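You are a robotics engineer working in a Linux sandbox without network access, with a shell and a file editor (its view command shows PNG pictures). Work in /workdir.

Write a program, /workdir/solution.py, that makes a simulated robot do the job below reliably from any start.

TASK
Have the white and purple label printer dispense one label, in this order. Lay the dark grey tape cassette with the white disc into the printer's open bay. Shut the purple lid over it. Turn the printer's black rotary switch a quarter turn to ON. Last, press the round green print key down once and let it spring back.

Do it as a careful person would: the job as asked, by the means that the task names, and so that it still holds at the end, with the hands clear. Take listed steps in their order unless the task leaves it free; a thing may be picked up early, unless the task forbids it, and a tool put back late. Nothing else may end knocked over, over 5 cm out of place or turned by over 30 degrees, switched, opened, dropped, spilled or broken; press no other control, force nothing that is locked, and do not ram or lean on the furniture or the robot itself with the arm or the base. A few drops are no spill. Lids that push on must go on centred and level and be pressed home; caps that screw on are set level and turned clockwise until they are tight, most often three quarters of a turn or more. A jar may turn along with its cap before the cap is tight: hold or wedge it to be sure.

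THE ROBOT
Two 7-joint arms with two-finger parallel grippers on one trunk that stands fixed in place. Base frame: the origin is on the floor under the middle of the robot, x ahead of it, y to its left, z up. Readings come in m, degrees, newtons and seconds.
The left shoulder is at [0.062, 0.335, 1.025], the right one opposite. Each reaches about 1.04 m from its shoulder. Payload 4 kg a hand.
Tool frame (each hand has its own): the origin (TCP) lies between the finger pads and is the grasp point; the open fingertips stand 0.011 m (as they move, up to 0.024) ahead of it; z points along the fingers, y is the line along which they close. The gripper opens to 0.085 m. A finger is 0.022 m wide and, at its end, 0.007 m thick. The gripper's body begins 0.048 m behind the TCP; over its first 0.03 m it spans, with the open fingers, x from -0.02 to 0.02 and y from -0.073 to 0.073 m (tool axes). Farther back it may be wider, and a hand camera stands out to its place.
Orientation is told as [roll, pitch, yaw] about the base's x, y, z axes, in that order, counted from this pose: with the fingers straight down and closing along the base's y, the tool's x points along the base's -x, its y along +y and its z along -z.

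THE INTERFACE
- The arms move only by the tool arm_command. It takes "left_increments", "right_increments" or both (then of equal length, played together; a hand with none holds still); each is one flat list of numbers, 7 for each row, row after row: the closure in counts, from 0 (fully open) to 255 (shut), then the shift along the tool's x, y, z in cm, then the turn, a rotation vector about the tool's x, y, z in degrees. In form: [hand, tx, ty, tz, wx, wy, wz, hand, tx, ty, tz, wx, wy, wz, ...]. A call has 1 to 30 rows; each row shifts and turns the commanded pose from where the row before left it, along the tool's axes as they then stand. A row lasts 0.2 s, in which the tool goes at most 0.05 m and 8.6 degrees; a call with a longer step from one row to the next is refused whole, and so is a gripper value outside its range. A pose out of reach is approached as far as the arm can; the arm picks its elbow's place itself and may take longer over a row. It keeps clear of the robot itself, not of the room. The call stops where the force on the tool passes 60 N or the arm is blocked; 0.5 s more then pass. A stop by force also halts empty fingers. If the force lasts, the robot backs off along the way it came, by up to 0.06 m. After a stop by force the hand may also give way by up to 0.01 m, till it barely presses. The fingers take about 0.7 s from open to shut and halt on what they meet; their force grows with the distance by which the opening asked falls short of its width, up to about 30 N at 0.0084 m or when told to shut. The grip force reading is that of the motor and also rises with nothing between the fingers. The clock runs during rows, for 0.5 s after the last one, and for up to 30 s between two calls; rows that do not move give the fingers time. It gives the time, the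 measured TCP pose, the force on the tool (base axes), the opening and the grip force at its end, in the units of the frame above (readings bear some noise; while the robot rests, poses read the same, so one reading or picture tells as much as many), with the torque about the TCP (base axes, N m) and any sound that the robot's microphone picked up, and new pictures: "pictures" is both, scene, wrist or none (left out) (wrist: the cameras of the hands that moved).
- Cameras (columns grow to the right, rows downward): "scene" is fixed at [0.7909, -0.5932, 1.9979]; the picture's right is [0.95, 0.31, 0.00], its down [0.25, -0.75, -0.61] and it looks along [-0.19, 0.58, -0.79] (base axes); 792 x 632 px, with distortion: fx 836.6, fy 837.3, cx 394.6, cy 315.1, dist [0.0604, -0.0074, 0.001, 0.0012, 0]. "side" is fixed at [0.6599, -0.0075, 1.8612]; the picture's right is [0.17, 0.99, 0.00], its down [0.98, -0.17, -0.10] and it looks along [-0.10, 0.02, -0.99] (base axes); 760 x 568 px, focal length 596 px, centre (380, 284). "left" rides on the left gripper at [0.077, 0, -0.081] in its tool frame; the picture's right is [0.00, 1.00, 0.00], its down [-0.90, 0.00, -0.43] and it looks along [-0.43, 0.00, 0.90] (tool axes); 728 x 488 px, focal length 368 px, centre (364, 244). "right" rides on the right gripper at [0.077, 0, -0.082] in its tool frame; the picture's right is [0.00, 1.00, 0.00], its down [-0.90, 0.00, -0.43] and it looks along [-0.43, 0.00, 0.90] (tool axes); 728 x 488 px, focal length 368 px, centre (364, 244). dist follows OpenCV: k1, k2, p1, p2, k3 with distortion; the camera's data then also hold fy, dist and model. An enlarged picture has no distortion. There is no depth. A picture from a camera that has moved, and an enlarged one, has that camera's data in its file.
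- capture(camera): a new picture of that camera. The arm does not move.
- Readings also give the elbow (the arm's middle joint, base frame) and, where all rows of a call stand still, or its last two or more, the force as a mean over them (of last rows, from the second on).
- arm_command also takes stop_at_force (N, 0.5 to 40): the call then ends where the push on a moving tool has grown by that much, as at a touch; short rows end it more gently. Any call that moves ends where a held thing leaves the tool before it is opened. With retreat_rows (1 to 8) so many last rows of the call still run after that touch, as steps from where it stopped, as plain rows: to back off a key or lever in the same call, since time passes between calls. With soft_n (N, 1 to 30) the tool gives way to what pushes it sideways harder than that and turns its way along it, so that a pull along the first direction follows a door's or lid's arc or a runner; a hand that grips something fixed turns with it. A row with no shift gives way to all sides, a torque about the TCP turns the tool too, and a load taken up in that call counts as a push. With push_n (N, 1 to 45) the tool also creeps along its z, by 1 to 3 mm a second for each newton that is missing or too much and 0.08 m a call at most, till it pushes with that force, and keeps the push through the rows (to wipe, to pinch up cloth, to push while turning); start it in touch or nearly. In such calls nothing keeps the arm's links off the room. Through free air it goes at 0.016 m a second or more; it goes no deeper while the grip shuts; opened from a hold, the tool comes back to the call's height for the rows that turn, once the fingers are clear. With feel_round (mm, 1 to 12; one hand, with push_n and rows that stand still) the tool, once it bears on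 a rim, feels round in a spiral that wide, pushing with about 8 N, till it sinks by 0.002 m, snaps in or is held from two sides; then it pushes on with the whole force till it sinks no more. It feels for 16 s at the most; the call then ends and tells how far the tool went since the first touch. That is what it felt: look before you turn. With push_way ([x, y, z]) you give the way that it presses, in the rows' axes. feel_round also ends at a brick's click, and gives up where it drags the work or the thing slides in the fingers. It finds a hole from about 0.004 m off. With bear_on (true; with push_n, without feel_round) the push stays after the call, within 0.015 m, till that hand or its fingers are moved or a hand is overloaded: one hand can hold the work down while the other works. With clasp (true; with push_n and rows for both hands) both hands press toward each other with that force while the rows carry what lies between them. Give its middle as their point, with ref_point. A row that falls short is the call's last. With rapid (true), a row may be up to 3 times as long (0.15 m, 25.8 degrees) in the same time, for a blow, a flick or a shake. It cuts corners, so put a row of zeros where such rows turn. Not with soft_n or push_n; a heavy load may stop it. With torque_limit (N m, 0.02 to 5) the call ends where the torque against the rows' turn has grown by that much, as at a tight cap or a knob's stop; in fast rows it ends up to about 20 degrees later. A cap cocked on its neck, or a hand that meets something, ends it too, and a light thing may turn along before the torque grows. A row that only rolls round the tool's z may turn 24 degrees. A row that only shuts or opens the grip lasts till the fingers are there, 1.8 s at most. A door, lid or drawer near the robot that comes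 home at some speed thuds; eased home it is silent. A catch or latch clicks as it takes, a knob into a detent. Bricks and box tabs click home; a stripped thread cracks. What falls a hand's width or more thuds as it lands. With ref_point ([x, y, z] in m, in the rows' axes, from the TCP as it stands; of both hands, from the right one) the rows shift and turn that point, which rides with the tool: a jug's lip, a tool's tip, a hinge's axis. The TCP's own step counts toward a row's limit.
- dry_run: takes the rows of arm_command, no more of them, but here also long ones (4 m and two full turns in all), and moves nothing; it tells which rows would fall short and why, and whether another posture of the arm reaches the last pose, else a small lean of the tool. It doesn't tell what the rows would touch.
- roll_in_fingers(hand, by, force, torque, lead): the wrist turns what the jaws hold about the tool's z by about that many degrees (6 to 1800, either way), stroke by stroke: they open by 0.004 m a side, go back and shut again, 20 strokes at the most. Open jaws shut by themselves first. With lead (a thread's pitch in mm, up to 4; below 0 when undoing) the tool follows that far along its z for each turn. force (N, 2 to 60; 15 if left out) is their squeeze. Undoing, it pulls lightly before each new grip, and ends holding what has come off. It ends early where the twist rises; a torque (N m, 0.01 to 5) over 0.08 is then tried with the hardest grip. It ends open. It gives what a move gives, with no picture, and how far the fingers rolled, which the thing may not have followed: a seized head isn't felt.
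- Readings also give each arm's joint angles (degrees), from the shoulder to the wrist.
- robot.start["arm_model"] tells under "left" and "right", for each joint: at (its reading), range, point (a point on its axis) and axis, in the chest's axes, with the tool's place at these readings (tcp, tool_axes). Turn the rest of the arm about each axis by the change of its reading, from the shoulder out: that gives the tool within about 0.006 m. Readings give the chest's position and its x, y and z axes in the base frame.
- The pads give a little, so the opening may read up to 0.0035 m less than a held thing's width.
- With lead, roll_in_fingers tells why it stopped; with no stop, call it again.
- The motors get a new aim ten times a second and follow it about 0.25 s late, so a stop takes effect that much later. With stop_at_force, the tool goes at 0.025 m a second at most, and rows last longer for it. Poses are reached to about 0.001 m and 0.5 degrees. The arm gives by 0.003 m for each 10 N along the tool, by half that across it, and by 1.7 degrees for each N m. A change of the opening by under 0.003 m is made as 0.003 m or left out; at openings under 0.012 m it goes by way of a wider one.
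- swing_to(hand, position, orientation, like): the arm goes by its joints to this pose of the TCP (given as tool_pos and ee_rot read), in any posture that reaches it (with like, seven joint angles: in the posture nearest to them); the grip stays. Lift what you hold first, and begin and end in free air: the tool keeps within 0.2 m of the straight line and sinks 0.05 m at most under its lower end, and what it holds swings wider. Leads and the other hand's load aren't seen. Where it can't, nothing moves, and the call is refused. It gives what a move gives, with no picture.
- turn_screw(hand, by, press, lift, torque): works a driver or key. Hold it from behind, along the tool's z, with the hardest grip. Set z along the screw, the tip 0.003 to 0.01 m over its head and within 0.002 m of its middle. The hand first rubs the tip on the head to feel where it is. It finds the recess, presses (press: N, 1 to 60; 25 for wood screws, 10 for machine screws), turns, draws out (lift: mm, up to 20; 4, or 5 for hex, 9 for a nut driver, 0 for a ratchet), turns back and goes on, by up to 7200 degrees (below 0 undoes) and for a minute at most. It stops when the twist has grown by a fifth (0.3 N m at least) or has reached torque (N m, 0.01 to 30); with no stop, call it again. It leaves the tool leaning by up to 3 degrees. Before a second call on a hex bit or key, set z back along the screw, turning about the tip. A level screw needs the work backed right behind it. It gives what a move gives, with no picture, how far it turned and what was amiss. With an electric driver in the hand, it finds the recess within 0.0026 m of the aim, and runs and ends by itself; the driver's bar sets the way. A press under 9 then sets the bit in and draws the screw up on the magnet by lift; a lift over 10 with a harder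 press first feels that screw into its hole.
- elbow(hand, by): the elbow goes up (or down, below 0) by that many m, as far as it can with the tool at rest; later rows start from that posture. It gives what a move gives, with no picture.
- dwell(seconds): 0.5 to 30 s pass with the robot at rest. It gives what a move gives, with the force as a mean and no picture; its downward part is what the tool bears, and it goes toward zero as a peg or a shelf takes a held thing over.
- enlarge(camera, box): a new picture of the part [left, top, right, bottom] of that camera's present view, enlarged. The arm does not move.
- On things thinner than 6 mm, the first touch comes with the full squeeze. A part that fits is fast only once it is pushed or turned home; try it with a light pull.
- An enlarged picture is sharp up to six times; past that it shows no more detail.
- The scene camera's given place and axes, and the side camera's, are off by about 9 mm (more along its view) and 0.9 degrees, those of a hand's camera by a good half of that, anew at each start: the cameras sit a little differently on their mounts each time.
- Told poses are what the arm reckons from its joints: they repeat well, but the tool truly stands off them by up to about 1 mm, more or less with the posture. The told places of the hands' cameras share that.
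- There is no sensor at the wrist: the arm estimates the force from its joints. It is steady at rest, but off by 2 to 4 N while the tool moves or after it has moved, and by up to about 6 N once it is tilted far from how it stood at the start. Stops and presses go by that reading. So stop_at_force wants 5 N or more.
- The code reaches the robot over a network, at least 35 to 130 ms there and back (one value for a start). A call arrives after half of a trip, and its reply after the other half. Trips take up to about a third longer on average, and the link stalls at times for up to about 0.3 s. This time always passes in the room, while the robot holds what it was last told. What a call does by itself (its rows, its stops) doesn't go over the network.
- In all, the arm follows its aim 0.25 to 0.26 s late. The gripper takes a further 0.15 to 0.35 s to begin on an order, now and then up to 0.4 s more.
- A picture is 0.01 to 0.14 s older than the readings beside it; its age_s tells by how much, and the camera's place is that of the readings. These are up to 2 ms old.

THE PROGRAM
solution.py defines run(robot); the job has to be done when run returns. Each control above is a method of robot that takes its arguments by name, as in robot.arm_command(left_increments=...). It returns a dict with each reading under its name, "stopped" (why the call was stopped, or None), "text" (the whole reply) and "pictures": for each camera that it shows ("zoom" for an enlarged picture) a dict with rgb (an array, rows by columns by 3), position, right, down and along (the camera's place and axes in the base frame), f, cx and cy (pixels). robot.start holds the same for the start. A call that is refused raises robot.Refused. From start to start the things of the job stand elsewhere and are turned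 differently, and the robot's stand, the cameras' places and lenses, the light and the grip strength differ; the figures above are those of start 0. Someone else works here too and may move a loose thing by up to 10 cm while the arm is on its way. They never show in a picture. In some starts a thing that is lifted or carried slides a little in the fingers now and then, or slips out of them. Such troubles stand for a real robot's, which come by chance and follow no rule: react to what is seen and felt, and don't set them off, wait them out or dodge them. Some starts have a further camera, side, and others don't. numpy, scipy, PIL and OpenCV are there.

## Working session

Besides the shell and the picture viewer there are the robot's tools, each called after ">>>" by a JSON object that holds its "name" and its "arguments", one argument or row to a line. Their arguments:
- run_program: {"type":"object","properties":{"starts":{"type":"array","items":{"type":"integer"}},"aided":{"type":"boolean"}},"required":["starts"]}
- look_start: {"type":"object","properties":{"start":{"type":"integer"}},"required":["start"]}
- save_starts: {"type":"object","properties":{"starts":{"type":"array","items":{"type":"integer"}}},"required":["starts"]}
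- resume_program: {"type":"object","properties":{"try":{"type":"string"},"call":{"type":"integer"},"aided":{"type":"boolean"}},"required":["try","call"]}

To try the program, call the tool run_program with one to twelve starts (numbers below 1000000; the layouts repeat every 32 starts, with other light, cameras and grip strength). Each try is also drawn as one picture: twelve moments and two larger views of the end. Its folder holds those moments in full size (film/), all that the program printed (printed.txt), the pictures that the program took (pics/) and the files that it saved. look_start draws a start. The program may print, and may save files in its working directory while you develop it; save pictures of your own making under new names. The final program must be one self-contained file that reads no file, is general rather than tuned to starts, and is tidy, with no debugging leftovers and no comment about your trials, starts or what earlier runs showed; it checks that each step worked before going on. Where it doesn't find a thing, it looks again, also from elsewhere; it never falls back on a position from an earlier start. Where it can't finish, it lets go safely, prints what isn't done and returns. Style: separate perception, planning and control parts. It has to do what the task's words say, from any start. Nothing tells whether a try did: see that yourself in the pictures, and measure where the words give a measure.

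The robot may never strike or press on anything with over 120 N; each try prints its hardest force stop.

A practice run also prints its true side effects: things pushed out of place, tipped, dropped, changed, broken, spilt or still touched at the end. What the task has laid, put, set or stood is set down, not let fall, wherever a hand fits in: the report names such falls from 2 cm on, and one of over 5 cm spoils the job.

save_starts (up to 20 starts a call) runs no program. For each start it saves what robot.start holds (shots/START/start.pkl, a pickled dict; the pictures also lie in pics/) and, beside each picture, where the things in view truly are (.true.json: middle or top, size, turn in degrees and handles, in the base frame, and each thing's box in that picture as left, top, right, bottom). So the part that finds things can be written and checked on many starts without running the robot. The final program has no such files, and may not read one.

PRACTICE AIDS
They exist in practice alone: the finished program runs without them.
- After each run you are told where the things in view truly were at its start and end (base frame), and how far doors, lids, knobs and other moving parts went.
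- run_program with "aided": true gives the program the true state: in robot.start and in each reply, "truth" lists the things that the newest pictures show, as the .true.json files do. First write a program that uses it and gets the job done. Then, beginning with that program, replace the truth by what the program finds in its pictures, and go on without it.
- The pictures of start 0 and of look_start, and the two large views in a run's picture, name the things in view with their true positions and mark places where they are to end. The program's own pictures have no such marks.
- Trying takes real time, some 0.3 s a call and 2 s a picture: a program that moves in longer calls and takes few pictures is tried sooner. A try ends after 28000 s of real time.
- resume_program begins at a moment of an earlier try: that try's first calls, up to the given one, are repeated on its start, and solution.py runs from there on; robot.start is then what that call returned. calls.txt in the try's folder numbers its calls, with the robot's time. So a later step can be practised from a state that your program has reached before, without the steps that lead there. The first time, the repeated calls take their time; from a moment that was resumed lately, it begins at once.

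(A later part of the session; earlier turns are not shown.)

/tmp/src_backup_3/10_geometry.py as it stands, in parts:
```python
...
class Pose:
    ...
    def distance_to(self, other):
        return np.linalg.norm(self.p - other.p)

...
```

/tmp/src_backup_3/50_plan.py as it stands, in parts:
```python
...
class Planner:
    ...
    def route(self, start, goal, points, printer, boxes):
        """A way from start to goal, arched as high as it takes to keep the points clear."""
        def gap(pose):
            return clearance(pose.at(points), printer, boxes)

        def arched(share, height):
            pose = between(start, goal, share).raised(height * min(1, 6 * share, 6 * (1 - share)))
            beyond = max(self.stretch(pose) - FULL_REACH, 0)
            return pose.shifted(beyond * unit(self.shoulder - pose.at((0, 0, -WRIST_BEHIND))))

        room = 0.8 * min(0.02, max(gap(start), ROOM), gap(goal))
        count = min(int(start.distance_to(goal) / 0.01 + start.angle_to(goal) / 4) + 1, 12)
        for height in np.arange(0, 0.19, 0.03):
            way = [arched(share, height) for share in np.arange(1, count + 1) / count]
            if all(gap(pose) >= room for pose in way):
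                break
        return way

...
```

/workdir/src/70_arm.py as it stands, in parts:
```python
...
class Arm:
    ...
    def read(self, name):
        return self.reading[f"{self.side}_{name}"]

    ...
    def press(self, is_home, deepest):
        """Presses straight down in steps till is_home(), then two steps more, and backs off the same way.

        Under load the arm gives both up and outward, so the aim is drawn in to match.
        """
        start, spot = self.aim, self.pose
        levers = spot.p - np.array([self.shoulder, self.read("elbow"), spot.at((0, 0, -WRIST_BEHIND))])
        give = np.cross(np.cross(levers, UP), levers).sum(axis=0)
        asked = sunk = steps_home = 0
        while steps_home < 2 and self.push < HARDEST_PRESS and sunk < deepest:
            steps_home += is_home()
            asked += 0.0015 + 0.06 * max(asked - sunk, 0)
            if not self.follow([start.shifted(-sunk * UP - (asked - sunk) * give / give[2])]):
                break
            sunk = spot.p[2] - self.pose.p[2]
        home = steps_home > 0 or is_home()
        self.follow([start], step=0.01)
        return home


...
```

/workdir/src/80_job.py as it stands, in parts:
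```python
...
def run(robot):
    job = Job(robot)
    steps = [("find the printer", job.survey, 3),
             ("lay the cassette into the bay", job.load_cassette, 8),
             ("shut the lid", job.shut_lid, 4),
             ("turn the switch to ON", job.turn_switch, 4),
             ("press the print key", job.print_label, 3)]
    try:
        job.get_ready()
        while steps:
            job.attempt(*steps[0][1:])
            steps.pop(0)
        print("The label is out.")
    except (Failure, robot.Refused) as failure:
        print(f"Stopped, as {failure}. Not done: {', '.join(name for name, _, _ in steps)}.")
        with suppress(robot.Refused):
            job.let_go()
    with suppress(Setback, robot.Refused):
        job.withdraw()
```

```bash
cd /workdir && for s in 68 65 71; do echo == $s; grep -B0 -A2 "load_cassette\|let_go" runs/022_start$s/trace.txt | grep -v "^--\|track_printer\|press/\|/press" | awk '/^[0-9]/{l=$1" "$3" "$NF} /T cassette/{print l, $0}' | sed 's/load_cassette.//; s/; bay.*//' | grep "check_hold\|confirm\|seek" | cut -c1-130; done
```

```text
== 68
21 seek_cassette/look_at/view 1.41]       T cassette [0.649, 0.02, 0.888] 0 155.0
23 pick/confirm/view 1.39]       T cassette [0.649, 0.02, 0.888] 0 155.0
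25 pick/confirm/view 1.36]       T cassette [0.649, 0.02, 0.888] 0 155.0
28 pick/check_hold/view 1.37]       T cassette [0.649, 0.017, 0.888] 0 154.0
35 seek_cassette/look_at/view 1.4]       T cassette [0.649, 0.017, 0.888] 0 154.0
37 pick/confirm/view 1.38]       T cassette [0.649, 0.017, 0.888] 0 154.0
39 pick/confirm/view 1.36]       T cassette [0.656, 0.081, 0.888] 0 152.0
44 seek_cassette/look_at/view 1.4]       T cassette [0.656, 0.082, 0.888] 0 152.0
46 pick/confirm/view 1.39]       T cassette [0.656, 0.082, 0.888] 0 152.0
48 pick/confirm/view 1.37]       T cassette [0.656, 0.082, 0.888] 0 152.0
51 pick/check_hold/view 1.38]       T cassette [0.656, 0.082, 0.905] 0 153.0
60 seek_cassette/look_at/view 1.41]       T cassette [0.669, 0.056, 0.888] 0 -176.0
62 pick/confirm/view 1.34]       T cassette [0.669, 0.056, 0.888] 0 -176.0
64 pick/confirm/view 1.32]       T cassette [0.669, 0.056, 0.888] 0 -176.0
67 pick/check_hold/view 1.33]       T cassette [0.669, 0.056, 0.906] 0 -176.0
70 lay_into_bay/hold_at/check_hold one       T cassette [0.664, 0.064, 0.888] 0 172.0
77 seek_cassette/look_at/view 1.41]       T cassette [0.664, 0.064, 0.888] 0 172.0
79 pick/confirm/view 1.37]       T cassette [0.664, 0.064, 0.888] 0 172.0
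81 pick/confirm/view 1.35]       T cassette [0.664, 0.064, 0.888] 0 172.0
84 pick/check_hold/view 1.36]       T cassette [0.664, 0.064, 0.905] 0 172.0
87 lay_into_bay/hold_at/check_hold 1.35]       T cassette [0.665, 0.06, 0.935] 1 -180.0
91 lay_into_bay/hold_at/check_hold 1.25]       T cassette [0.829, 0.06, 0.955] 1 -180.0
93 lay_into_bay/hold_at/check_hold 1.24]       T cassette [0.829, 0.06, 0.96] 1 -180.0
95 lay_into_bay/check_hold/view 1.24]       T cassette [0.83, 0.06, 0.935] 1 -180.0
100 seek_cassette/look_at/view 1.31]       T cassette [0.83, 0.06, 0.935] 1 -180.0
100 seek_cassette/look_at/view 1.31]       T cassette [0.83, 0.06, 0.935] 1 -180.0
== 65
20 seek_cassette/look_at/view 1.42]       T cassette [0.565, -0.046, 0.888] 0 -120.0
22 pick/confirm/view 1.4]       T cassette [0.565, -0.046, 0.888] 0 -120.0
24 pick/confirm/view 1.38]       T cassette [0.565, -0.046, 0.888] 0 -120.0
27 pick/check_hold/view 1.38]       T cassette [0.565, -0.046, 0.906] 0 -120.0
30 lay_into_bay/hold_at/check_hold one       T cassette [0.666, 0.068, 0.888] 0 -93.0
37 seek_cassette/look_at/view 1.41]       T cassette [0.666, 0.068, 0.888] 0 -93.0
39 pick/confirm/view 1.37]       T cassette [0.666, 0.068, 0.888] 0 -93.0
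41 pick/confirm/view 1.35]       T cassette [0.666, 0.068, 0.888] 0 -93.0
44 pick/check_hold/view 1.36]       T cassette [0.666, 0.069, 0.906] 0 -93.0
53 seek_cassette/look_at/view 1.42]       T cassette [0.665, 0.059, 0.888] 0 -91.0
55 pick/confirm/view 1.37]       T cassette [0.665, 0.059, 0.888] 0 -91.0
57 pick/confirm/view 1.35]       T cassette [0.665, 0.059, 0.888] 0 -91.0
60 pick/check_hold/view 1.35]       T cassette [0.665, 0.06, 0.906] 0 -91.0
63 lay_into_bay/hold_at/check_hold 1.36]       T cassette [0.663, 0.06, 0.935] 0 -90.0
67 lay_into_bay/hold_at/check_hold 1.27]       T cassette [0.827, 0.06, 0.961] 0 -90.0
70 lay_into_bay/hold_at/check_hold 1.27]       T cassette [0.83, 0.061, 0.96] 0 -90.0
72 lay_into_bay/check_hold/view 1.26]       T cassette [0.83, 0.061, 0.94] 0 -90.0
77 seek_cassette/look_at/view 1.31]       T cassette [0.83, 0.06, 0.938] 3 -91.0
77 seek_cassette/look_at/view 1.31]       T cassette [0.83, 0.06, 0.938] 3 -91.0
== 71
20 seek_cassette/look_at/view 1.39]       T cassette [0.568, -0.074, 0.888] 0 39.0
23 pick/confirm/view 1.39]       T cassette [0.606, 0.015, 0.888] 0 37.0
29 seek_cassette/look_at/view 1.39]       T cassette [0.606, 0.015, 0.888] 0 37.0
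31 pick/confirm/view 1.21]       T cassette [0.606, 0.015, 0.888] 0 37.0
33 pick/confirm/view 1.19]       T cassette [0.606, 0.015, 0.888] 0 37.0
36 pick/check_hold/view 1.2]       T cassette [0.606, 0.014, 0.905] 0 37.0
39 lay_into_bay/hold_at/check_hold 1.31]       T cassette [0.664, 0.009, 0.929] 0 0.0
41 lay_into_bay/hold_at/check_hold 1.31]       T cassette [0.664, 0.009, 0.935] 0 0.0
51 seek_cassette/look_at/view 1.31]       T cassette [0.8, 0.019, 0.948] 0 1.0
53 pick/confirm/view 1.27]       T cassette [0.8, 0.019, 0.948] 0 1.0
55 pick/confirm/view 1.24]       T cassette [0.8, 0.019, 0.948] 0 1.0
58 pick/check_hold/view 1.25]       T cassette [0.8, 0.019, 0.961] 0 1.0
61 lay_into_bay/hold_at/check_hold 1.23]       T cassette [0.829, 0.01, 0.961] 0 0.0
63 lay_into_bay/check_hold/view 1.22]       T cassette [0.83, 0.01, 0.941] 0 0.0
68 seek_cassette/look_at/view 1.3]       T cassette [0.83, 0.01, 0.941] 0 0.0
68 seek_cassette/look_at/view 1.3]       T cassette [0.83, 0.01, 0.941] 0 0.0
```

```bash
cd /workdir && python3 - <<'E'
def sub(p,a,b):
    s=open(p).read();assert s.count(a)==1,(p,a,s.count(a));open(p,'w').write(s.replace(a,b))
sub('src/70_arm.py','then two steps more','then three steps more')
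sub('src/70_arm.py','while steps_home < 2','while steps_home < 3')
sub('src/80_job.py','job.load_cassette, 8','job.load_cassette, 12')
sub('src/50_plan.py','start.distance_to(goal) / 0.01 +','start.distance_to(goal) / 0.02 +')
E
./build.sh dev; grep -n "lay_into_bay" runs/022_start76/trace.txt | sed 's/ q \[.*el \[[^]]*\]//' | cut -c1-250; grep -A3 "^3[6-9] \|^4[0-3] " runs/022_start76/trace.txt | grep " T " | cut -c1-100
```

```text
1250 solution.py
54:29 t49.2 load_cassette/lay_into_bay/carry/go r8 [0.6649, 0.0601, 0.9299] az-0.3 t34.3 F [-0.3, 0.2, 1.6] w 0.0621 
55:30 t50.3 load_cassette/lay_into_bay/hold_at/carry r3 [0.6648, 0.0612, 0.9593] az-0.4 t34.4 F [-1.2, 1.1, 1.7] w 0.0621 
56:31 t51.1 load_cassette/lay_into_bay/hold_at/carry r1 [0.6644, 0.0596, 0.9577] az-0.2 t34.4 F [1.0, 0.5, 0.1] w 0.0621 
57:32 t51.8 load_cassette/lay_into_bay/hold_at/check_hold r1 [0.6644, 0.0597, 0.9575] az-0.2 t34.3 F [1.0, 0.5, 0.1] w 0.0621 
61:33 t54.4 load_cassette/lay_into_bay/carry/go r9 [0.7455, 0.06, 0.9573] az-0.2 t34.3 F [-1.1, 0.8, 0.2] w 0.0621 
62:34 t55.5 load_cassette/lay_into_bay/carry/go r3 [0.7457, 0.0601, 0.9832] az-0.2 t34.4 F [-0.7, 0.0, -0.2] w 0.0621 
63:35 t58.0 load_cassette/lay_into_bay/hold_at/carry r9 [0.8285, 0.0602, 0.982] az-0.1 t34.3 F [-0.2, 1.7, 0.8] w 0.0621 
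64:36 t58.7 load_cassette/lay_into_bay/hold_at/check_hold r1 [0.8286, 0.0604, 0.9824] az-0.2 t34.4 F [-1.2, 1.4, 0.6] w 0.0621 
67:37 t61.3 load_cassette/lay_into_bay r8 [0.8285, 0.0602, 0.9616] az-0.0 t34.4 F [0.2, 1.0, 5.0] w 0.0621 stopped in row 8 (left hand): the force on the tool changed by as much as was asked; the commanded pose now lies on the row's line, as far alon
68:38 t62.0 load_cassette/lay_into_bay/check_hold/view r1 [0.8285, 0.0602, 0.9616] az-0.0 t34.4 F [-0.2, 1.0, 4.4] w 0.0621 
71:39 t63.6 load_cassette/lay_into_bay/release/open_to r1 [0.8285, 0.0602, 0.9615] az-0.0 t34.4 F [-0.9, 0.7, 4.2] w 0.0719 
72:40 t65.0 load_cassette/lay_into_bay/release r4 [0.8169, 0.0605, 1.0192] az-0.0 t34.4 F [-0.5, 0.1, 2.1] w 0.0719 
      T cassette [0.829, 0.06, 0.96] 0 90.0; bay [0.83, 0.06, 0.92]  -90.0; lid 110.0; switch 0.0; k
      T cassette [0.829, 0.06, 0.939] 0 90.0; bay [0.83, 0.06, 0.92]  -90.0; lid 110.0; switch 0.0; 
      T cassette [0.829, 0.06, 0.939] 0 90.0; bay [0.83, 0.06, 0.92]  -90.0; lid 110.0; switch 0.0; 
```

>>> {"name": "run_program", "arguments": {
  "starts": [68,74,75,77,78,80,81,83,96,97,101,111],
  "aided": true
}}

```text
start 68: the program ran to its end; ended at 188 s after 148 calls; force stops 0; side effects: none; picture: runs/023_start68/film.png
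truly, at the start (base frame, m): tape cassette middle [0.649, 0.02, 0.888], turned 155.0 degrees; label printer cassette bay top [0.83, 0.06, 0.92], turned -90.0 degrees; label printer lid middle [0.887, 0.06, 0.984], turned to 110.0 degrees (shut 0.0, open 110.0); label printer switch middle [0.83, -0.025, 0.953], turned to 0.0 degrees (shut 0.0, open 90.0); label printer print key middle [0.755, -0.03, 0.921], slid to -0.0 (shut 0.0, open 0.005); ceiling light switch middle [0.48, 0.467, 1.2], turned to 7.0 degrees (shut -7.0, open 7.0); painted finger plate middle [0.57, -0.12, 0.884], turned 0.0 degrees; spliced lead middle [0.57, -0.2, 0.885], turned 5.0 degrees; hot-air stand nozzle middle [0.702, -0.38, 1.153], slid to 0.0 (shut 0.0, open 0.1)
truly, at the end (base frame, m): tape cassette middle [0.835, 0.062, 0.928], turned 177.0 degrees; label printer cassette bay top [0.835, 0.062, 0.92], turned -93.0 degrees; label printer lid middle [0.831, 0.062, 0.943], turned to -0.0 degrees (shut 0.0, open 110.0); label printer switch middle [0.831, -0.023, 0.953], turned to 90.0 degrees (shut 0.0, open 90.0); label printer print key middle [0.756, -0.024, 0.921], slid to -0.0 (shut 0.0, open 0.005); hot-air stand nozzle middle [0.702, -0.38, 1.153], slid to 0.0 (shut 0.0, open 0.1); label printer middle [0.804, 0.046, 0.91], turned -93.0 degrees; painted finger plate middle [0.57, -0.12, 0.884], turned 0.0 degrees; spliced lead middle [0.57, -0.2, 0.885], turned 5.0 degrees; crimps drawer middle [1.026, 0.068, 1.257], slid to 0.0 (shut 0.0, open 0.1); relays drawer middle [1.026, -0.028, 1.257], slid to -0.0 (shut 0.0, open 0.1); twelve volt bulb middle [0.6, -0.55, 0.906], turned -90.0 degrees; leds drawer middle [1.026, 0.068, 1.313], slid to -0.0 (shut 0.0, open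 0.1); fuses two a drawer middle [1.026, -0.028, 1.313], slid to -0.0 (shut 0.0, open 0.1); switches drawer middle [1.026, -0.124, 1.257], slid to 0.0 (shut 0.0, open 0.1); electric bench wire drawer middle [0.688, -0.04, 0.738], slid to 0.0 (shut 0.0, open 0.351)
truly, parts that move: label printer lid turns from 0 (shut) to 110 (open) degrees: 110 at the start, -0 to 110 on the way, -0 at the end; label printer switch turns from 0 (shut) to 90 (open) degrees: 0 at the start, 0 to 90 on the way, 90 at the end; label printer print key slides from 0 (shut) to 5 (open) mm: -0 at the start, -0 to 5 on the way, -0 at the end; ceiling light switch turns from -7 (shut) to 7 (open) degrees: 7 at the start, 7 to 7 on the way, 7 at the end; hot-air stand nozzle slides from 0 (shut) to 100 (open) mm: 0 at the start, 0 to 0 on the way, 0 at the end; hot-air stand dial turns from 0 (shut) to 120 (open) degrees: 0 at the start, 0 to 0 on the way, 0 at the end; crimps drawer slides from 0 (shut) to 100 (open) mm: 0 at the start, 0 to 0 on the way, 0 at the end; relays drawer slides from 0 (shut) to 100 (open) mm: -0 at the start, -0 to -0 on the way, -0 at the end
The label is out.

start 74: the program ran to its end; ended at 203 s after 150 calls; force stops 0; side effects: none; picture: runs/023_start74/film.png
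truly, at the start (base frame, m): tape cassette middle [0.543, 0.102, 0.888], turned 13.0 degrees; label printer cassette bay top [0.83, 0.06, 0.92], turned -90.0 degrees; label printer lid middle [0.887, 0.06, 0.984], turned to 110.0 degrees (shut 0.0, open 110.0); label printer switch middle [0.83, -0.025, 0.953], turned to 0.0 degrees (shut 0.0, open 90.0); label printer print key middle [0.755, -0.03, 0.921], slid to -0.0 (shut 0.0, open 0.005); ceiling light switch middle [0.48, 0.467, 1.2], turned to 7.0 degrees (shut -7.0, open 7.0); painted finger plate middle [0.57, -0.12, 0.884], turned 0.0 degrees; spliced lead middle [0.57, -0.2, 0.885], turned 5.0 degrees; hot-air stand nozzle middle [0.702, -0.38, 1.153], slid to 0.0 (shut 0.0, open 0.1)
truly, at the end (base frame, m): label printer cassette bay top [0.834, 0.06, 0.92], turned -92.0 degrees; label printer lid middle [0.83, 0.06, 0.943], turned to -0.0 degrees (shut 0.0, open 110.0); label printer switch middle [0.831, -0.025, 0.953], turned to 90.0 degrees (shut 0.0, open 90.0); label printer print key middle [0.756, -0.028, 0.921], slid to -0.0 (shut 0.0, open 0.005); hot-air stand nozzle middle [0.702, -0.38, 1.153], slid to 0.0 (shut 0.0, open 0.1); label printer middle [0.803, 0.043, 0.91], turned -92.0 degrees; painted finger plate middle [0.57, -0.12, 0.884], turned 0.0 degrees; crimps drawer middle [1.026, 0.068, 1.257], slid to 0.0 (shut 0.0, open 0.1); spliced lead middle [0.57, -0.2, 0.885], turned 5.0 degrees; relays drawer middle [1.026, -0.028, 1.257], slid to -0.0 (shut 0.0, open 0.1); sleeves drawer middle [1.026, 0.164, 1.257], slid to -0.0 (shut 0.0, open 0.1); leds drawer middle [1.026, 0.068, 1.313], slid to -0.0 (shut 0.0, open 0.1); fuses two a drawer middle [1.026, -0.028, 1.313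], slid to -0.0 (shut 0.0, open 0.1); diodes drawer middle [1.026, 0.164, 1.313], slid to 0.0 (shut 0.0, open 0.1); twelve volt bulb middle [0.6, -0.55, 0.906], turned -90.0 degrees; switches drawer middle [1.026, -0.124, 1.257], slid to 0.0 (shut 0.0, open 0.1)
truly, parts that move: label printer lid turns from 0 (shut) to 110 (open) degrees: 110 at the start, -0 to 110 on the way, -0 at the end; label printer switch turns from 0 (shut) to 90 (open) degrees: 0 at the start, 0 to 90 on the way, 90 at the end; label printer print key slides from 0 (shut) to 5 (open) mm: -0 at the start, -0 to 5 on the way, -0 at the end; ceiling light switch turns from -7 (shut) to 7 (open) degrees: 7 at the start, 7 to 7 on the way, 7 at the end; hot-air stand nozzle slides from 0 (shut) to 100 (open) mm: 0 at the start, 0 to 0 on the way, 0 at the end; crimps drawer slides from 0 (shut) to 100 (open) mm: 0 at the start, 0 to 0 on the way, 0 at the end; relays drawer slides from 0 (shut) to 100 (open) mm: -0 at the start, -0 to -0 on the way, -0 at the end; sleeves drawer slides from 0 (shut) to 100 (open) mm: -0 at the start, -0 to -0 on the way, -0 at the end
The label is out.

start 75: the program ran to its end; ended at 193 s after 151 calls; force stops 0; side effects: none; picture: runs/023_start75/film.png
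truly, at the start (base frame, m): tape cassette middle [0.623, -0.044, 0.888], turned -23.0 degrees; label printer cassette bay top [0.88, 0.06, 0.92], turned -90.0 degrees; label printer lid middle [0.937, 0.06, 0.984], turned to 110.0 degrees (shut 0.0, open 110.0); label printer switch middle [0.88, -0.025, 0.953], turned to 0.0 degrees (shut 0.0, open 90.0); label printer print key middle [0.805, -0.03, 0.921], slid to -0.0 (shut 0.0, open 0.005); ceiling light switch middle [0.53, 0.467, 1.2], turned to 7.0 degrees (shut -7.0, open 7.0); spliced lead middle [0.62, -0.2, 0.885], turned 5.0 degrees; painted finger plate middle [0.62, -0.12, 0.884], turned 0.0 degrees
truly, at the end (base frame, m): tape cassette middle [0.883, 0.061, 0.928], turned -2.0 degrees; label printer cassette bay top [0.883, 0.061, 0.92], turned -92.0 degrees; label printer lid middle [0.879, 0.061, 0.943], turned to -0.0 degrees (shut 0.0, open 110.0); label printer switch middle [0.881, -0.024, 0.953], turned to 90.0 degrees (shut 0.0, open 90.0); label printer print key middle [0.806, -0.027, 0.921], slid to -0.0 (shut 0.0, open 0.005); label printer middle [0.853, 0.044, 0.91], turned -92.0 degrees; painted finger plate middle [0.62, -0.12, 0.884], turned 0.0 degrees; hot-air stand nozzle middle [0.752, -0.38, 1.153], slid to 0.0 (shut 0.0, open 0.1); spliced lead middle [0.62, -0.2, 0.885], turned 5.0 degrees; switches drawer middle [1.076, -0.124, 1.257], slid to 0.0 (shut 0.0, open 0.1); electric bench wire drawer middle [0.738, -0.04, 0.738], slid to 0.0 (shut 0.0, open 0.351); fuses five a drawer middle [1.076, -0.124, 1.313], slid to 0.0 (shut 0.0, open 0.1); label printer cord middle [1.069, -0.052, 0.907]; twelve volt bulb middle [0.65, -0.55, 0.906], turned -90.0 degrees
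truly, parts that move: label printer lid turns from 0 (shut) to 110 (open) degrees: 110 at the start, -0 to 110 on the way, -0 at the end; label printer switch turns from 0 (shut) to 90 (open) degrees: 0 at the start, 0 to 90 on the way, 90 at the end; label printer print key slides from 0 (shut) to 5 (open) mm: -0 at the start, -0 to 5 on the way, -0 at the end; ceiling light switch turns from -7 (shut) to 7 (open) degrees: 7 at the start, 7 to 7 on the way, 7 at the end; hot-air stand nozzle slides from 0 (shut) to 100 (open) mm: 0 at the start, 0 to 0 on the way, 0 at the end; switches drawer slides from 0 (shut) to 100 (open) mm: 0 at the start, 0 to 0 on the way, 0 at the end; electric bench wire drawer slides from 0 (shut) to 351 (open) mm: 0 at the start, 0 to 0 on the way, 0 at the end; fuses five a drawer slides from 0 (shut) to 100 (open) mm: 0 at the start, 0 to 0 on the way, 0 at the end
The label is out.

start 77: the program ran to its end; ended at 204 s after 148 calls; force stops 0; side effects: none; picture: runs/023_start77/film.png
truly, at the start (base frame, m): tape cassette middle [0.615, 0.088, 0.888], turned 163.0 degrees; label printer cassette bay top [0.83, 0.06, 0.92], turned -90.0 degrees; label printer lid middle [0.887, 0.06, 0.984], turned to 110.0 degrees (shut 0.0, open 110.0); label printer switch middle [0.83, -0.025, 0.953], turned to 0.0 degrees (shut 0.0, open 90.0); label printer print key middle [0.755, -0.03, 0.921], slid to -0.0 (shut 0.0, open 0.005); ceiling light switch middle [0.48, 0.467, 1.2], turned to 7.0 degrees (shut -7.0, open 7.0); painted finger plate middle [0.57, -0.12, 0.884], turned 0.0 degrees; spliced lead middle [0.57, -0.2, 0.885], turned 5.0 degrees; hot-air stand nozzle middle [0.702, -0.38, 1.153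], slid to 0.0 (shut 0.0, open 0.1)
truly, at the end (base frame, m): label printer cassette bay top [0.833, 0.061, 0.92], turned -92.0 degrees; label printer lid middle [0.829, 0.061, 0.943], turned to -0.0 degrees (shut 0.0, open 110.0); label printer switch middle [0.83, -0.024, 0.953], turned to 90.0 degrees (shut 0.0, open 90.0); label printer print key middle [0.755, -0.027, 0.921], slid to -0.0 (shut 0.0, open 0.005); label printer middle [0.803, 0.044, 0.91], turned -92.0 degrees; hot-air stand nozzle middle [0.702, -0.38, 1.153], slid to 0.0 (shut 0.0, open 0.1); painted finger plate middle [0.57, -0.12, 0.884], turned 0.0 degrees; parts packet middle [0.999, 0.146, 1.252], turned -90.0 degrees; spliced lead middle [0.57, -0.2, 0.885], turned 5.0 degrees; parts packet middle [0.999, 0.185, 1.252], turned -89.0 degrees; crimps drawer middle [1.026, 0.068, 1.257], slid to 0.0 (shut 0.0, open 0.1); relays drawer middle [1.026, -0.028, 1.257], slid to -0.0 (shut 0.0, open 0.1); sleeves drawer middle [1.026, 0.164, 1.257], slid to -0.0 (shut 0.0, open 0.1); twelve volt bulb middle [0.6, -0.55, 0.906], turned -90.0 degrees; diodes drawer middle [1.026, 0.164, 1.313], slid to 0.0 (shut 0.0, open 0.1); electric bench wire drawer middle [0.688, -0.04, 0.738], slid to 0.0 (shut 0.0, open 0.351)
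truly, parts that move: label printer lid turns from 0 (shut) to 110 (open) degrees: 110 at the start, -0 to 110 on the way, -0 at the end; label printer switch turns from 0 (shut) to 90 (open) degrees: 0 at the start, 0 to 90 on the way, 90 at the end; label printer print key slides from 0 (shut) to 5 (open) mm: -0 at the start, -0 to 5 on the way, -0 at the end; ceiling light switch turns from -7 (shut) to 7 (open) degrees: 7 at the start, 7 to 7 on the way, 7 at the end; hot-air stand nozzle slides from 0 (shut) to 100 (open) mm: 0 at the start, 0 to 0 on the way, 0 at the end; hot-air stand dial turns from 0 (shut) to 120 (open) degrees: 0 at the start, 0 to 0 on the way, 0 at the end; crimps drawer slides from 0 (shut) to 100 (open) mm: 0 at the start, 0 to 0 on the way, 0 at the end; relays drawer slides from 0 (shut) to 100 (open) mm: -0 at the start, -0 to -0 on the way, -0 at the end
The label is out.

start 78: the program ran to its end; ended at 208 s after 160 calls; force stops 0; side effects: none; picture: runs/023_start78/film.png
truly, at the start (base frame, m): tape cassette middle [0.545, 0.104, 0.888], turned 102.0 degrees; label printer cassette bay top [0.83, 0.11, 0.92], turned -90.0 degrees; label printer lid middle [0.887, 0.11, 0.984], turned to 110.0 degrees (shut 0.0, open 110.0); label printer switch middle [0.83, 0.025, 0.953], turned to 0.0 degrees (shut 0.0, open 90.0); label printer print key middle [0.755, 0.02, 0.921], slid to -0.0 (shut 0.0, open 0.005); spliced lead middle [0.57, -0.15, 0.885], turned 5.0 degrees; ceiling light switch middle [0.48, 0.517, 1.2], turned to 7.0 degrees (shut -7.0, open 7.0); painted finger plate middle [0.57, -0.07, 0.884], turned 0.0 degrees; hot-air stand nozzle middle [0.702, -0.33, 1.153], slid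 to 0.0 (shut 0.0, open 0.1)
truly, at the end (base frame, m): tape cassette middle [0.832, 0.112, 0.928], turned 88.0 degrees; label printer cassette bay top [0.833, 0.112, 0.92], turned -92.0 degrees; label printer lid middle [0.829, 0.112, 0.943], turned to -0.0 degrees (shut 0.0, open 110.0); label printer switch middle [0.83, 0.027, 0.953], turned to 90.0 degrees (shut 0.0, open 90.0); label printer print key middle [0.754, 0.025, 0.921], slid to -0.0 (shut 0.0, open 0.005); label printer middle [0.802, 0.096, 0.91], turned -92.0 degrees; hot-air stand nozzle middle [0.702, -0.33, 1.153], slid to 0.0 (shut 0.0, open 0.1); painted finger plate middle [0.57, -0.07, 0.884], turned 0.0 degrees; crimps drawer middle [1.026, 0.118, 1.257], slid to 0.0 (shut 0.0, open 0.1); twelve volt bulb middle [0.6, -0.5, 0.906], turned -90.0 degrees; spliced lead middle [0.57, -0.15, 0.885], turned 5.0 degrees; sleeves drawer middle [1.026, 0.214, 1.257], slid to -0.0 (shut 0.0, open 0.1); leds drawer middle [1.026, 0.118, 1.313], slid to -0.0 (shut 0.0, open 0.1); six volt bulb middle [0.6, -0.55, 0.903], turned -90.0 degrees; diodes drawer middle [1.026, 0.214, 1.313], slid to 0.0 (shut 0.0, open 0.1); electric bench wire drawer middle [0.688, 0.01, 0.738], slid to 0.0 (shut 0.0, open 0.351)
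truly, parts that move: label printer lid turns from 0 (shut) to 110 (open) degrees: 110 at the start, -0 to 110 on the way, -0 at the end; label printer switch turns from 0 (shut) to 90 (open) degrees: 0 at the start, 0 to 90 on the way, 90 at the end; label printer print key slides from 0 (shut) to 5 (open) mm: -0 at the start, -0 to 5 on the way, -0 at the end; ceiling light switch turns from -7 (shut) to 7 (open) degrees: 7 at the start, 7 to 7 on the way, 7 at the end; hot-air stand nozzle slides from 0 (shut) to 100 (open) mm: 0 at the start, 0 to 0 on the way, 0 at the end; hot-air stand dial turns from 0 (shut) to 120 (open) degrees: 0 at the start, 0 to 0 on the way, 0 at the end; crimps drawer slides from 0 (shut) to 100 (open) mm: 0 at the start, 0 to 0 on the way, 0 at the end; sleeves drawer slides from 0 (shut) to 100 (open) mm: -0 at the start, -0 to -0 on the way, -0 at the end
Setback: the cassette isn't where it was.
The label is out.

start 80: the program ran to its end; ended at 215 s after 153 calls; force stops 0; side effects: none; picture: runs/023_start80/film.png
truly, at the start (base frame, m): tape cassette middle [0.539, 0.013, 0.888], turned 0.0 degrees; label printer cassette bay top [0.83, 0.01, 0.92], turned -90.0 degrees; label printer lid middle [0.887, 0.01, 0.984], turned to 110.0 degrees (shut 0.0, open 110.0); label printer switch middle [0.83, -0.075, 0.953], turned to 0.0 degrees (shut 0.0, open 90.0); label printer print key middle [0.755, -0.08, 0.921], slid to -0.0 (shut 0.0, open 0.005); ceiling light switch middle [0.48, 0.417, 1.2], turned to 7.0 degrees (shut -7.0, open 7.0); painted finger plate middle [0.57, -0.17, 0.884], turned 0.0 degrees; spliced lead middle [0.57, -0.25, 0.885], turned 5.0 degrees
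truly, at the end (base frame, m): tape cassette middle [0.832, 0.009, 0.928], turned -2.0 degrees; label printer cassette bay top [0.832, 0.009, 0.92], turned -92.0 degrees; label printer lid middle [0.828, 0.009, 0.943], turned to -0.0 degrees (shut 0.0, open 110.0); label printer switch middle [0.829, -0.076, 0.953], turned to 90.0 degrees (shut 0.0, open 90.0); label printer print key middle [0.754, -0.078, 0.921], slid to -0.0 (shut 0.0, open 0.005); label printer middle [0.801, -0.007, 0.91], turned -92.0 degrees; painted finger plate middle [0.57, -0.17, 0.884], turned 0.0 degrees; hot-air stand nozzle middle [0.702, -0.43, 1.153], slid to 0.0 (shut 0.0, open 0.1); spliced lead middle [0.57, -0.25, 0.885], turned 5.0 degrees; switches drawer middle [1.026, -0.174, 1.257], slid to 0.0 (shut 0.0, open 0.1); electric bench wire drawer middle [0.688, -0.09, 0.738], slid to 0.0 (shut 0.0, open 0.351); one k drawer middle [1.026, -0.078, 1.369], slid to 0.0 (shut 0.0, open 0.1); fuses five a drawer middle [1.026, -0.174, 1.313], slid to 0.0 (shut 0.0, open 0.1); label printer cord middle [1.018, -0.102, 0.907]; ceiling light switch middle [0.48, 0.417, 1.2], turned to 7.0 degrees (shut -7.0, open 7.0); twelve volt bulb middle [0.6, -0.6, 0.906], turned -90.0 degrees
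truly, parts that move: label printer lid turns from 0 (shut) to 110 (open) degrees: 110 at the start, -0 to 110 on the way, -0 at the end; label printer switch turns from 0 (shut) to 90 (open) degrees: 0 at the start, 0 to 90 on the way, 90 at the end; label printer print key slides from 0 (shut) to 5 (open) mm: -0 at the start, -0 to 5 on the way, -0 at the end; ceiling light switch turns from -7 (shut) to 7 (open) degrees: 7 at the start, 7 to 7 on the way, 7 at the end; hot-air stand nozzle slides from 0 (shut) to 100 (open) mm: 0 at the start, 0 to 0 on the way, 0 at the end; switches drawer slides from 0 (shut) to 100 (open) mm: 0 at the start, 0 to 0 on the way, 0 at the end; one k drawer slides from 0 (shut) to 100 (open) mm: 0 at the start, 0 to 0 on the way, 0 at the end; fuses five a drawer slides from 0 (shut) to 100 (open) mm: 0 at the start, 0 to 0 on the way, 0 at the end
The label is out.

start 81: the program ran to its end; ended at 199 s after 149 calls; force stops 0; side effects: none; picture: runs/023_start81/film.png
truly, at the start (base frame, m): tape cassette middle [0.543, 0.066, 0.888], turned 126.0 degrees; label printer cassette bay top [0.83, 0.06, 0.92], turned -90.0 degrees; label printer lid middle [0.887, 0.06, 0.984], turned to 110.0 degrees (shut 0.0, open 110.0); label printer switch middle [0.83, -0.025, 0.953], turned to 0.0 degrees (shut 0.0, open 90.0); label printer print key middle [0.755, -0.03, 0.921], slid to -0.0 (shut 0.0, open 0.005); ceiling light switch middle [0.48, 0.467, 1.2], turned to 7.0 degrees (shut -7.0, open 7.0); painted finger plate middle [0.57, -0.12, 0.884], turned 0.0 degrees; spliced lead middle [0.57, -0.2, 0.885], turned 5.0 degrees; hot-air stand nozzle middle [0.702, -0.38, 1.153], slid to 0.0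 (shut 0.0, open 0.1)
truly, at the end (base frame, m): tape cassette middle [0.834, 0.059, 0.928], turned 87.0 degrees; label printer cassette bay top [0.834, 0.059, 0.92], turned -93.0 degrees; label printer lid middle [0.83, 0.059, 0.943], turned to -0.0 degrees (shut 0.0, open 110.0); label printer switch middle [0.83, -0.026, 0.953], turned to 90.0 degrees (shut 0.0, open 90.0); label printer print key middle [0.755, -0.027, 0.921], slid to -0.0 (shut 0.0, open 0.005); label printer middle [0.803, 0.043, 0.91], turned -93.0 degrees; hot-air stand nozzle middle [0.702, -0.38, 1.153], slid to 0.0 (shut 0.0, open 0.1); painted finger plate middle [0.57, -0.12, 0.884], turned 0.0 degrees; spliced lead middle [0.57, -0.2, 0.885], turned 5.0 degrees; twelve volt bulb middle [0.6, -0.55, 0.906], turned -90.0 degrees; electric bench wire drawer middle [0.688, -0.04, 0.738], slid to 0.0 (shut 0.0, open 0.351); six volt bulb middle [0.6, -0.6, 0.903], turned -90.0 degrees; label printer cord middle [1.019, -0.053, 0.907]; ceiling light switch middle [0.48, 0.467, 1.2], turned to 7.0 degrees (shut -7.0, open 7.0)
truly, parts that move: label printer lid turns from 0 (shut) to 110 (open) degrees: 110 at the start, -0 to 110 on the way, -0 at the end; label printer switch turns from 0 (shut) to 90 (open) degrees: 0 at the start, 0 to 90 on the way, 90 at the end; label printer print key slides from 0 (shut) to 5 (open) mm: -0 at the start, -0 to 5 on the way, -0 at the end; ceiling light switch turns from -7 (shut) to 7 (open) degrees: 7 at the start, 7 to 7 on the way, 7 at the end; hot-air stand nozzle slides from 0 (shut) to 100 (open) mm: 0 at the start, 0 to 0 on the way, 0 at the end; electric bench wire drawer slides from 0 (shut) to 351 (open) mm: 0 at the start, 0 to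 0 on the way, 0 at the end; hot-air stand dial turns from 0 (shut) to 120 (open) degrees: 0 at the start, 0 to 0 on the way, 0 at the end; electric bench tape drawer slides from 0 (shut) to 351 (open) mm: 0 at the start, 0 to 0 on the way, 0 at the end
The label is out.

start 83: the program ran to its end; ended at 197 s after 146 calls; force stops 0; side effects: none; picture: runs/023_start83/film.png
truly, at the start (base frame, m): tape cassette middle [0.551, 0.017, 0.888], turned 155.0 degrees; label printer cassette bay top [0.83, 0.11, 0.92], turned -90.0 degrees; label printer lid middle [0.887, 0.11, 0.984], turned to 110.0 degrees (shut 0.0, open 110.0); label printer switch middle [0.83, 0.025, 0.953], turned to 0.0 degrees (shut 0.0, open 90.0); label printer print key middle [0.755, 0.02, 0.921], slid to -0.0 (shut 0.0, open 0.005); ceiling light switch middle [0.48, 0.517, 1.2], turned to 7.0 degrees (shut -7.0, open 7.0); spliced lead middle [0.57, -0.15, 0.885], turned 5.0 degrees; painted finger plate middle [0.57, -0.07, 0.884], turned 0.0 degrees; hot-air stand nozzle middle [0.702, -0.33, 1.153], slid to 0.0 (shut 0.0, open 0.1)
truly, at the end (base frame, m): tape cassette middle [0.833, 0.109, 0.928], turned 177.0 degrees; label printer cassette bay top [0.834, 0.109, 0.92], turned -93.0 degrees; label printer lid middle [0.83, 0.109, 0.943], turned to -0.0 degrees (shut 0.0, open 110.0); label printer switch middle [0.829, 0.024, 0.953], turned to 90.0 degrees (shut 0.0, open 90.0); label printer print key middle [0.754, 0.023, 0.921], slid to -0.0 (shut 0.0, open 0.005); label printer middle [0.803, 0.093, 0.91], turned -93.0 degrees; hot-air stand nozzle middle [0.702, -0.33, 1.153], slid to 0.0 (shut 0.0, open 0.1); painted finger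 plate middle [0.57, -0.07, 0.884], turned 0.0 degrees; crimps drawer middle [1.026, 0.118, 1.257], slid to 0.0 (shut 0.0, open 0.1); spliced lead middle [0.57, -0.15, 0.885], turned 5.0 degrees; relays drawer middle [1.026, 0.022, 1.257], slid to -0.0 (shut 0.0, open 0.1); sleeves drawer middle [1.026, 0.214, 1.257], slid to -0.0 (shut 0.0, open 0.1); leds drawer middle [1.026, 0.118, 1.313], slid to -0.0 (shut 0.0, open 0.1); twelve volt bulb middle [0.6, -0.5, 0.906], turned -90.0 degrees; fuses two a drawer middle [1.026, 0.022, 1.313], slid to -0.0 (shut 0.0, open 0.1); diodes drawer middle [1.026, 0.214, 1.313], slid to 0.0 (shut 0.0, open 0.1)
truly, parts that move: label printer lid turns from 0 (shut) to 110 (open) degrees: 110 at the start, -0 to 110 on the way, -0 at the end; label printer switch turns from 0 (shut) to 90 (open) degrees: 0 at the start, 0 to 90 on the way, 90 at the end; label printer print key slides from 0 (shut) to 5 (open) mm: -0 at the start, -0 to 5 on the way, -0 at the end; ceiling light switch turns from -7 (shut) to 7 (open) degrees: 7 at the start, 7 to 7 on the way, 7 at the end; hot-air stand nozzle slides from 0 (shut) to 100 (open) mm: 0 at the start, 0 to 0 on the way, 0 at the end; crimps drawer slides from 0 (shut) to 100 (open) mm: 0 at the start, 0 to 0 on the way, 0 at the end; relays drawer slides from 0 (shut) to 100 (open) mm: -0 at the start, -0 to -0 on the way, -0 at the end; sleeves drawer slides from 0 (shut) to 100 (open) mm: -0 at the start, -0 to -0 on the way, -0 at the end
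The label is out.

start 96: the program ran to its end; ended at 198 s after 149 calls; force stops 0; side effects: none; picture: runs/023_start96/film.png
truly, at the start (base frame, m): tape cassette middle [0.502, 0.197, 0.888], turned -89.0 degrees; label printer cassette bay top [0.83, 0.11, 0.92], turned -90.0 degrees; label printer lid middle [0.887, 0.11, 0.984], turned to 110.0 degrees (shut 0.0, open 110.0); label printer switch middle [0.83, 0.025, 0.953], turned to 0.0 degrees (shut 0.0, open 90.0); label printer print key middle [0.755, 0.02, 0.921], slid to -0.0 (shut 0.0, open 0.005); ceiling light switch middle [0.48, 0.517, 1.2], turned to 7.0 degrees (shut -7.0, open 7.0); painted finger plate middle [0.57, -0.07, 0.884], turned 0.0 degrees; spliced lead middle [0.57, -0.15, 0.885], turned 5.0 degrees; hot-air stand nozzle middle [0.702, -0.33, 1.153], slid to 0.0 (shut 0.0, open 0.1)
truly, at the end (base frame, m): tape cassette middle [0.833, 0.11, 0.928], turned -92.0 degrees; label printer cassette bay top [0.833, 0.11, 0.92], turned -92.0 degrees; label printer lid middle [0.829, 0.11, 0.943], turned to -0.0 degrees (shut 0.0, open 110.0); label printer switch middle [0.83, 0.025, 0.953], turned to 90.0 degrees (shut 0.0, open 90.0); label printer print key middle [0.755, 0.023, 0.921], slid to -0.0 (shut 0.0, open 0.005); hot-air stand nozzle middle [0.702, -0.33, 1.153], slid to 0.0 (shut 0.0, open 0.1); label printer middle [0.802, 0.094, 0.91], turned -92.0 degrees; painted finger plate middle [0.57, -0.07, 0.884], turned 0.0 degrees; twelve volt bulb middle [0.6, -0.5, 0.906], turned -90.0 degrees; spliced lead middle [0.57, -0.15, 0.885], turned 5.0 degrees; relays drawer middle [1.026, 0.022, 1.257], slid to -0.0 (shut 0.0, open 0.1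); six volt bulb middle [0.6, -0.55, 0.903], turned -90.0 degrees; switches drawer middle [1.026, -0.074, 1.257], slid to 0.0 (shut 0.0, open 0.1); electric bench wire drawer middle [0.688, 0.01, 0.738], slid to 0.0 (shut 0.0, open 0.351); label printer cord middle [1.018, -0.002, 0.907]
truly, parts that move: label printer lid turns from 0 (shut) to 110 (open) degrees: 110 at the start, -0 to 110 on the way, -0 at the end; label printer switch turns from 0 (shut) to 90 (open) degrees: 0 at the start, 0 to 90 on the way, 90 at the end; label printer print key slides from 0 (shut) to 5 (open) mm: -0 at the start, -0 to 5 on the way, -0 at the end; ceiling light switch turns from -7 (shut) to 7 (open) degrees: 7 at the start, 7 to 7 on the way, 7 at the end; hot-air stand nozzle slides from 0 (shut) to 100 (open) mm: 0 at the start, 0 to 0 on the way, 0 at the end; relays drawer slides from 0 (shut) to 100 (open) mm: -0 at the start, -0 to -0 on the way, -0 at the end; switches drawer slides from 0 (shut) to 100 (open) mm: 0 at the start, 0 to 0 on the way, 0 at the end; electric bench wire drawer slides from 0 (shut) to 351 (open) mm: 0 at the start, 0 to 0 on the way, 0 at the end
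The label is out.

start 97: the program ran to its end; ended at 200 s after 144 calls; force stops 0; side effects: none; picture: runs/023_start97/film.png
truly, at the start (base frame, m): tape cassette middle [0.565, -0.046, 0.888], turned -120.0 degrees; label printer cassette bay top [0.83, 0.06, 0.92], turned -90.0 degrees; label printer lid middle [0.887, 0.06, 0.984], turned to 110.0 degrees (shut 0.0, open 110.0); label printer switch middle [0.83, -0.025, 0.953], turned to 0.0 degrees (shut 0.0, open 90.0); label printer print key middle [0.755, -0.03, 0.921], slid to -0.0 (shut 0.0, open 0.005); ceiling light switch middle [0.48, 0.467, 1.2], turned to 7.0 degrees (shut -7.0, open 7.0); spliced lead middle [0.57, -0.2, 0.885], turned 5.0 degrees; painted finger plate middle [0.57, -0.12, 0.884], turned 0.0 degrees; hot-air stand nozzle middle [0.702, -0.38, 1.153], slid to 0.0 (shut 0.0, open 0.1)
truly, at the end (base frame, m): tape cassette middle [0.834, 0.059, 0.928], turned -92.0 degrees; label printer cassette bay top [0.834, 0.059, 0.92], turned -92.0 degrees; label printer lid middle [0.83, 0.059, 0.943], turned to -0.0 degrees (shut 0.0, open 110.0); label printer switch middle [0.831, -0.026, 0.953], turned to 90.0 degrees (shut 0.0, open 90.0); label printer print key middle [0.755, -0.028, 0.921], slid to -0.0 (shut 0.0, open 0.005); label printer middle [0.803, 0.043, 0.91], turned -92.0 degrees; hot-air stand nozzle middle [0.702, -0.38, 1.153], slid to 0.0 (shut 0.0, open 0.1); painted finger plate middle [0.57, -0.12, 0.884], turned 0.0 degrees; spliced lead middle [0.57, -0.2, 0.885], turned 5.0 degrees; electric bench wire drawer middle [0.688, -0.04, 0.738], slid to 0.0 (shut 0.0, open 0.351); twelve volt bulb middle [0.6, -0.55, 0.906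], turned -90.0 degrees; label printer cord middle [1.019, -0.053, 0.907]; ceiling light switch middle [0.48, 0.467, 1.2], turned to 7.0 degrees (shut -7.0, open 7.0)
truly, parts that move: label printer lid turns from 0 (shut) to 110 (open) degrees: 110 at the start, -0 to 110 on the way, -0 at the end; label printer switch turns from 0 (shut) to 90 (open) degrees: 0 at the start, 0 to 90 on the way, 90 at the end; label printer print key slides from 0 (shut) to 5 (open) mm: -0 at the start, -0 to 5 on the way, -0 at the end; ceiling light switch turns from -7 (shut) to 7 (open) degrees: 7 at the start, 7 to 7 on the way, 7 at the end; hot-air stand nozzle slides from 0 (shut) to 100 (open) mm: 0 at the start, 0 to 0 on the way, 0 at the end; electric bench wire drawer slides from 0 (shut) to 351 (open) mm: 0 at the start, 0 to 0 on the way, 0 at the end; electric bench tape drawer slides from 0 (shut) to 351 (open) mm: 0 at the start, 0 to 0 on the way, 0 at the end; hot-air stand dial turns from 0 (shut) to 120 (open) degrees: 0 at the start, 0 to 0 on the way, 0 at the end
The label is out.

start 101: the program ran to its end; ended at 218 s after 162 calls; force stops 0; side effects: none; picture: runs/023_start101/film.png
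truly, at the start (base frame, m): tape cassette middle [0.811, -0.074, 0.888], turned -52.0 degrees; label printer cassette bay top [0.88, 0.11, 0.92], turned -90.0 degrees; label printer lid middle [0.937, 0.11, 0.984], turned to 110.0 degrees (shut 0.0, open 110.0); label printer switch middle [0.88, 0.025, 0.953], turned to 0.0 degrees (shut 0.0, open 90.0); label printer print key middle [0.805, 0.02, 0.921], slid to -0.0 (shut 0.0, open 0.005); ceiling light switch middle [0.53, 0.517, 1.2], turned to 7.0 degrees (shut -7.0, open 7.0); spliced lead middle [0.62, -0.15, 0.885], turned 5.0 degrees; painted finger plate middle [0.62, -0.07, 0.884], turned 0.0 degrees; hot-air stand nozzle middle [0.752, -0.33, 1.153], slid to 0.0 (shut 0.0, open 0.1)
truly, at the end (base frame, m): tape cassette middle [0.883, 0.112, 0.928], turned -2.0 degrees; label printer cassette bay top [0.883, 0.112, 0.92], turned -92.0 degrees; label printer lid middle [0.879, 0.112, 0.943], turned to -0.0 degrees (shut 0.0, open 110.0); label printer switch middle [0.88, 0.027, 0.953], turned to 90.0 degrees (shut 0.0, open 90.0); label printer print key middle [0.805, 0.024, 0.921], slid to -0.0 (shut 0.0, open 0.005); label printer middle [0.852, 0.095, 0.91], turned -92.0 degrees; painted finger plate middle [0.62, -0.07, 0.884], turned 0.0 degrees; hot-air stand nozzle middle [0.752, -0.33, 1.153], slid to 0.0 (shut 0.0, open 0.1); crimps drawer middle [1.076, 0.118, 1.257], slid to 0.0 (shut 0.0, open 0.1); spliced lead middle [0.62, -0.15, 0.885], turned 5.0 degrees; relays drawer middle [1.076, 0.022, 1.257], slid to -0.0 (shut 0.0, open 0.1); sleeves drawer middle [1.076, 0.214, 1.257], slid to -0.0 (shut 0.0, open 0.1); leds drawer middle [1.076, 0.118, 1.313], slid to -0.0 (shut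 0.0, open 0.1); twelve volt bulb middle [0.65, -0.5, 0.906], turned -90.0 degrees; fuses two a drawer middle [1.076, 0.022, 1.313], slid to -0.0 (shut 0.0, open 0.1); diodes drawer middle [1.076, 0.214, 1.313], slid to 0.0 (shut 0.0, open 0.1)
truly, parts that move: label printer lid turns from 0 (shut) to 110 (open) degrees: 110 at the start, -0 to 110 on the way, -0 at the end; label printer switch turns from 0 (shut) to 90 (open) degrees: 0 at the start, 0 to 90 on the way, 90 at the end; label printer print key slides from 0 (shut) to 5 (open) mm: -0 at the start, -0 to 5 on the way, -0 at the end; ceiling light switch turns from -7 (shut) to 7 (open) degrees: 7 at the start, 7 to 7 on the way, 7 at the end; hot-air stand nozzle slides from 0 (shut) to 100 (open) mm: 0 at the start, 0 to 0 on the way, 0 at the end; crimps drawer slides from 0 (shut) to 100 (open) mm: 0 at the start, 0 to 0 on the way, 0 at the end; relays drawer slides from 0 (shut) to 100 (open) mm: -0 at the start, -0 to -0 on the way, -0 at the end; sleeves drawer slides from 0 (shut) to 100 (open) mm: -0 at the start, -0 to -0 on the way, -0 at the end
The label is out.

start 111: the program ran to its end; ended at 225 s after 163 calls; force stops 0; side effects: none; picture: runs/023_start111/film.png
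truly, at the start (base frame, m): tape cassette middle [0.78, -0.066, 0.888], turned -76.0 degrees; label printer cassette bay top [0.83, 0.11, 0.92], turned -90.0 degrees; label printer lid middle [0.887, 0.11, 0.984], turned to 110.0 degrees (shut 0.0, open 110.0); label printer switch middle [0.83, 0.025, 0.953], turned to 0.0 degrees (shut 0.0, open 90.0); label printer print key middle [0.755, 0.02, 0.921], slid to -0.0 (shut 0.0, open 0.005); ceiling light switch middle [0.48, 0.517, 1.2], turned to 7.0 degrees (shut -7.0, open 7.0); hot-air stand nozzle middle [0.702, -0.33, 1.153], slid to 0.0 (shut 0.0, open 0.1); spliced lead middle [0.57, -0.15, 0.885], turned 5.0 degrees; painted finger plate middle [0.57, -0.07, 0.884], turned 0.0 degrees
truly, at the end (base frame, m): tape cassette middle [0.831, 0.107, 0.928], turned -92.0 degrees; label printer cassette bay top [0.831, 0.107, 0.92], turned -92.0 degrees; label printer lid middle [0.827, 0.107, 0.943], turned to -0.0 degrees (shut 0.0, open 110.0); label printer switch middle [0.829, 0.022, 0.953], turned to 90.0 degrees (shut 0.0, open 90.0); label printer print key middle [0.753, 0.019, 0.921], slid to -0.0 (shut 0.0, open 0.005); label printer middle [0.801, 0.09, 0.91], turned -92.0 degrees; hot-air stand nozzle middle [0.702, -0.33, 1.153], slid to 0.0 (shut 0.0, open 0.1); painted finger plate middle [0.57, -0.07, 0.884], turned 0.0 degrees; spliced lead middle [0.57, -0.15, 0.885], turned 5.0 degrees; crimps drawer middle [1.026, 0.118, 1.257], slid to 0.0 (shut 0.0, open 0.1); relays drawer middle [1.026, 0.022, 1.257], slid to -0.0 (shut 0.0, open 0.1); sleeves drawer middle [1.026, 0.214, 1.257], slid to -0.0 (shut 0.0, open 0.1); leds drawer middle [1.026, 0.118, 1.313], slid to -0.0 (shut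 0.0, open 0.1); parts packet middle [1.05, 0.043, 1.252], turned -90.0 degrees; fuses two a drawer middle [1.026, 0.022, 1.313], slid to -0.0 (shut 0.0, open 0.1); twelve volt bulb middle [0.6, -0.5, 0.906], turned -90.0 degrees
truly, parts that move: label printer lid turns from 0 (shut) to 110 (open) degrees: 110 at the start, -0 to 110 on the way, -0 at the end; label printer switch turns from 0 (shut) to 90 (open) degrees: 0 at the start, 0 to 90 on the way, 90 at the end; label printer print key slides from 0 (shut) to 5 (open) mm: -0 at the start, -0 to 5 on the way, -0 at the end; ceiling light switch turns from -7 (shut) to 7 (open) degrees: 7 at the start, 7 to 7 on the way, 7 at the end; hot-air stand nozzle slides from 0 (shut) to 100 (open) mm: 0 at the start, 0 to 0 on the way, 0 at the end; crimps drawer slides from 0 (shut) to 100 (open) mm: 0 at the start, 0 to 0 on the way, 0 at the end; relays drawer slides from 0 (shut) to 100 (open) mm: -0 at the start, -0 to -0 on the way, -0 at the end; sleeves drawer slides from 0 (shut) to 100 (open) mm: -0 at the start, -0 to -0 on the way, -0 at the end
The label is out.
```

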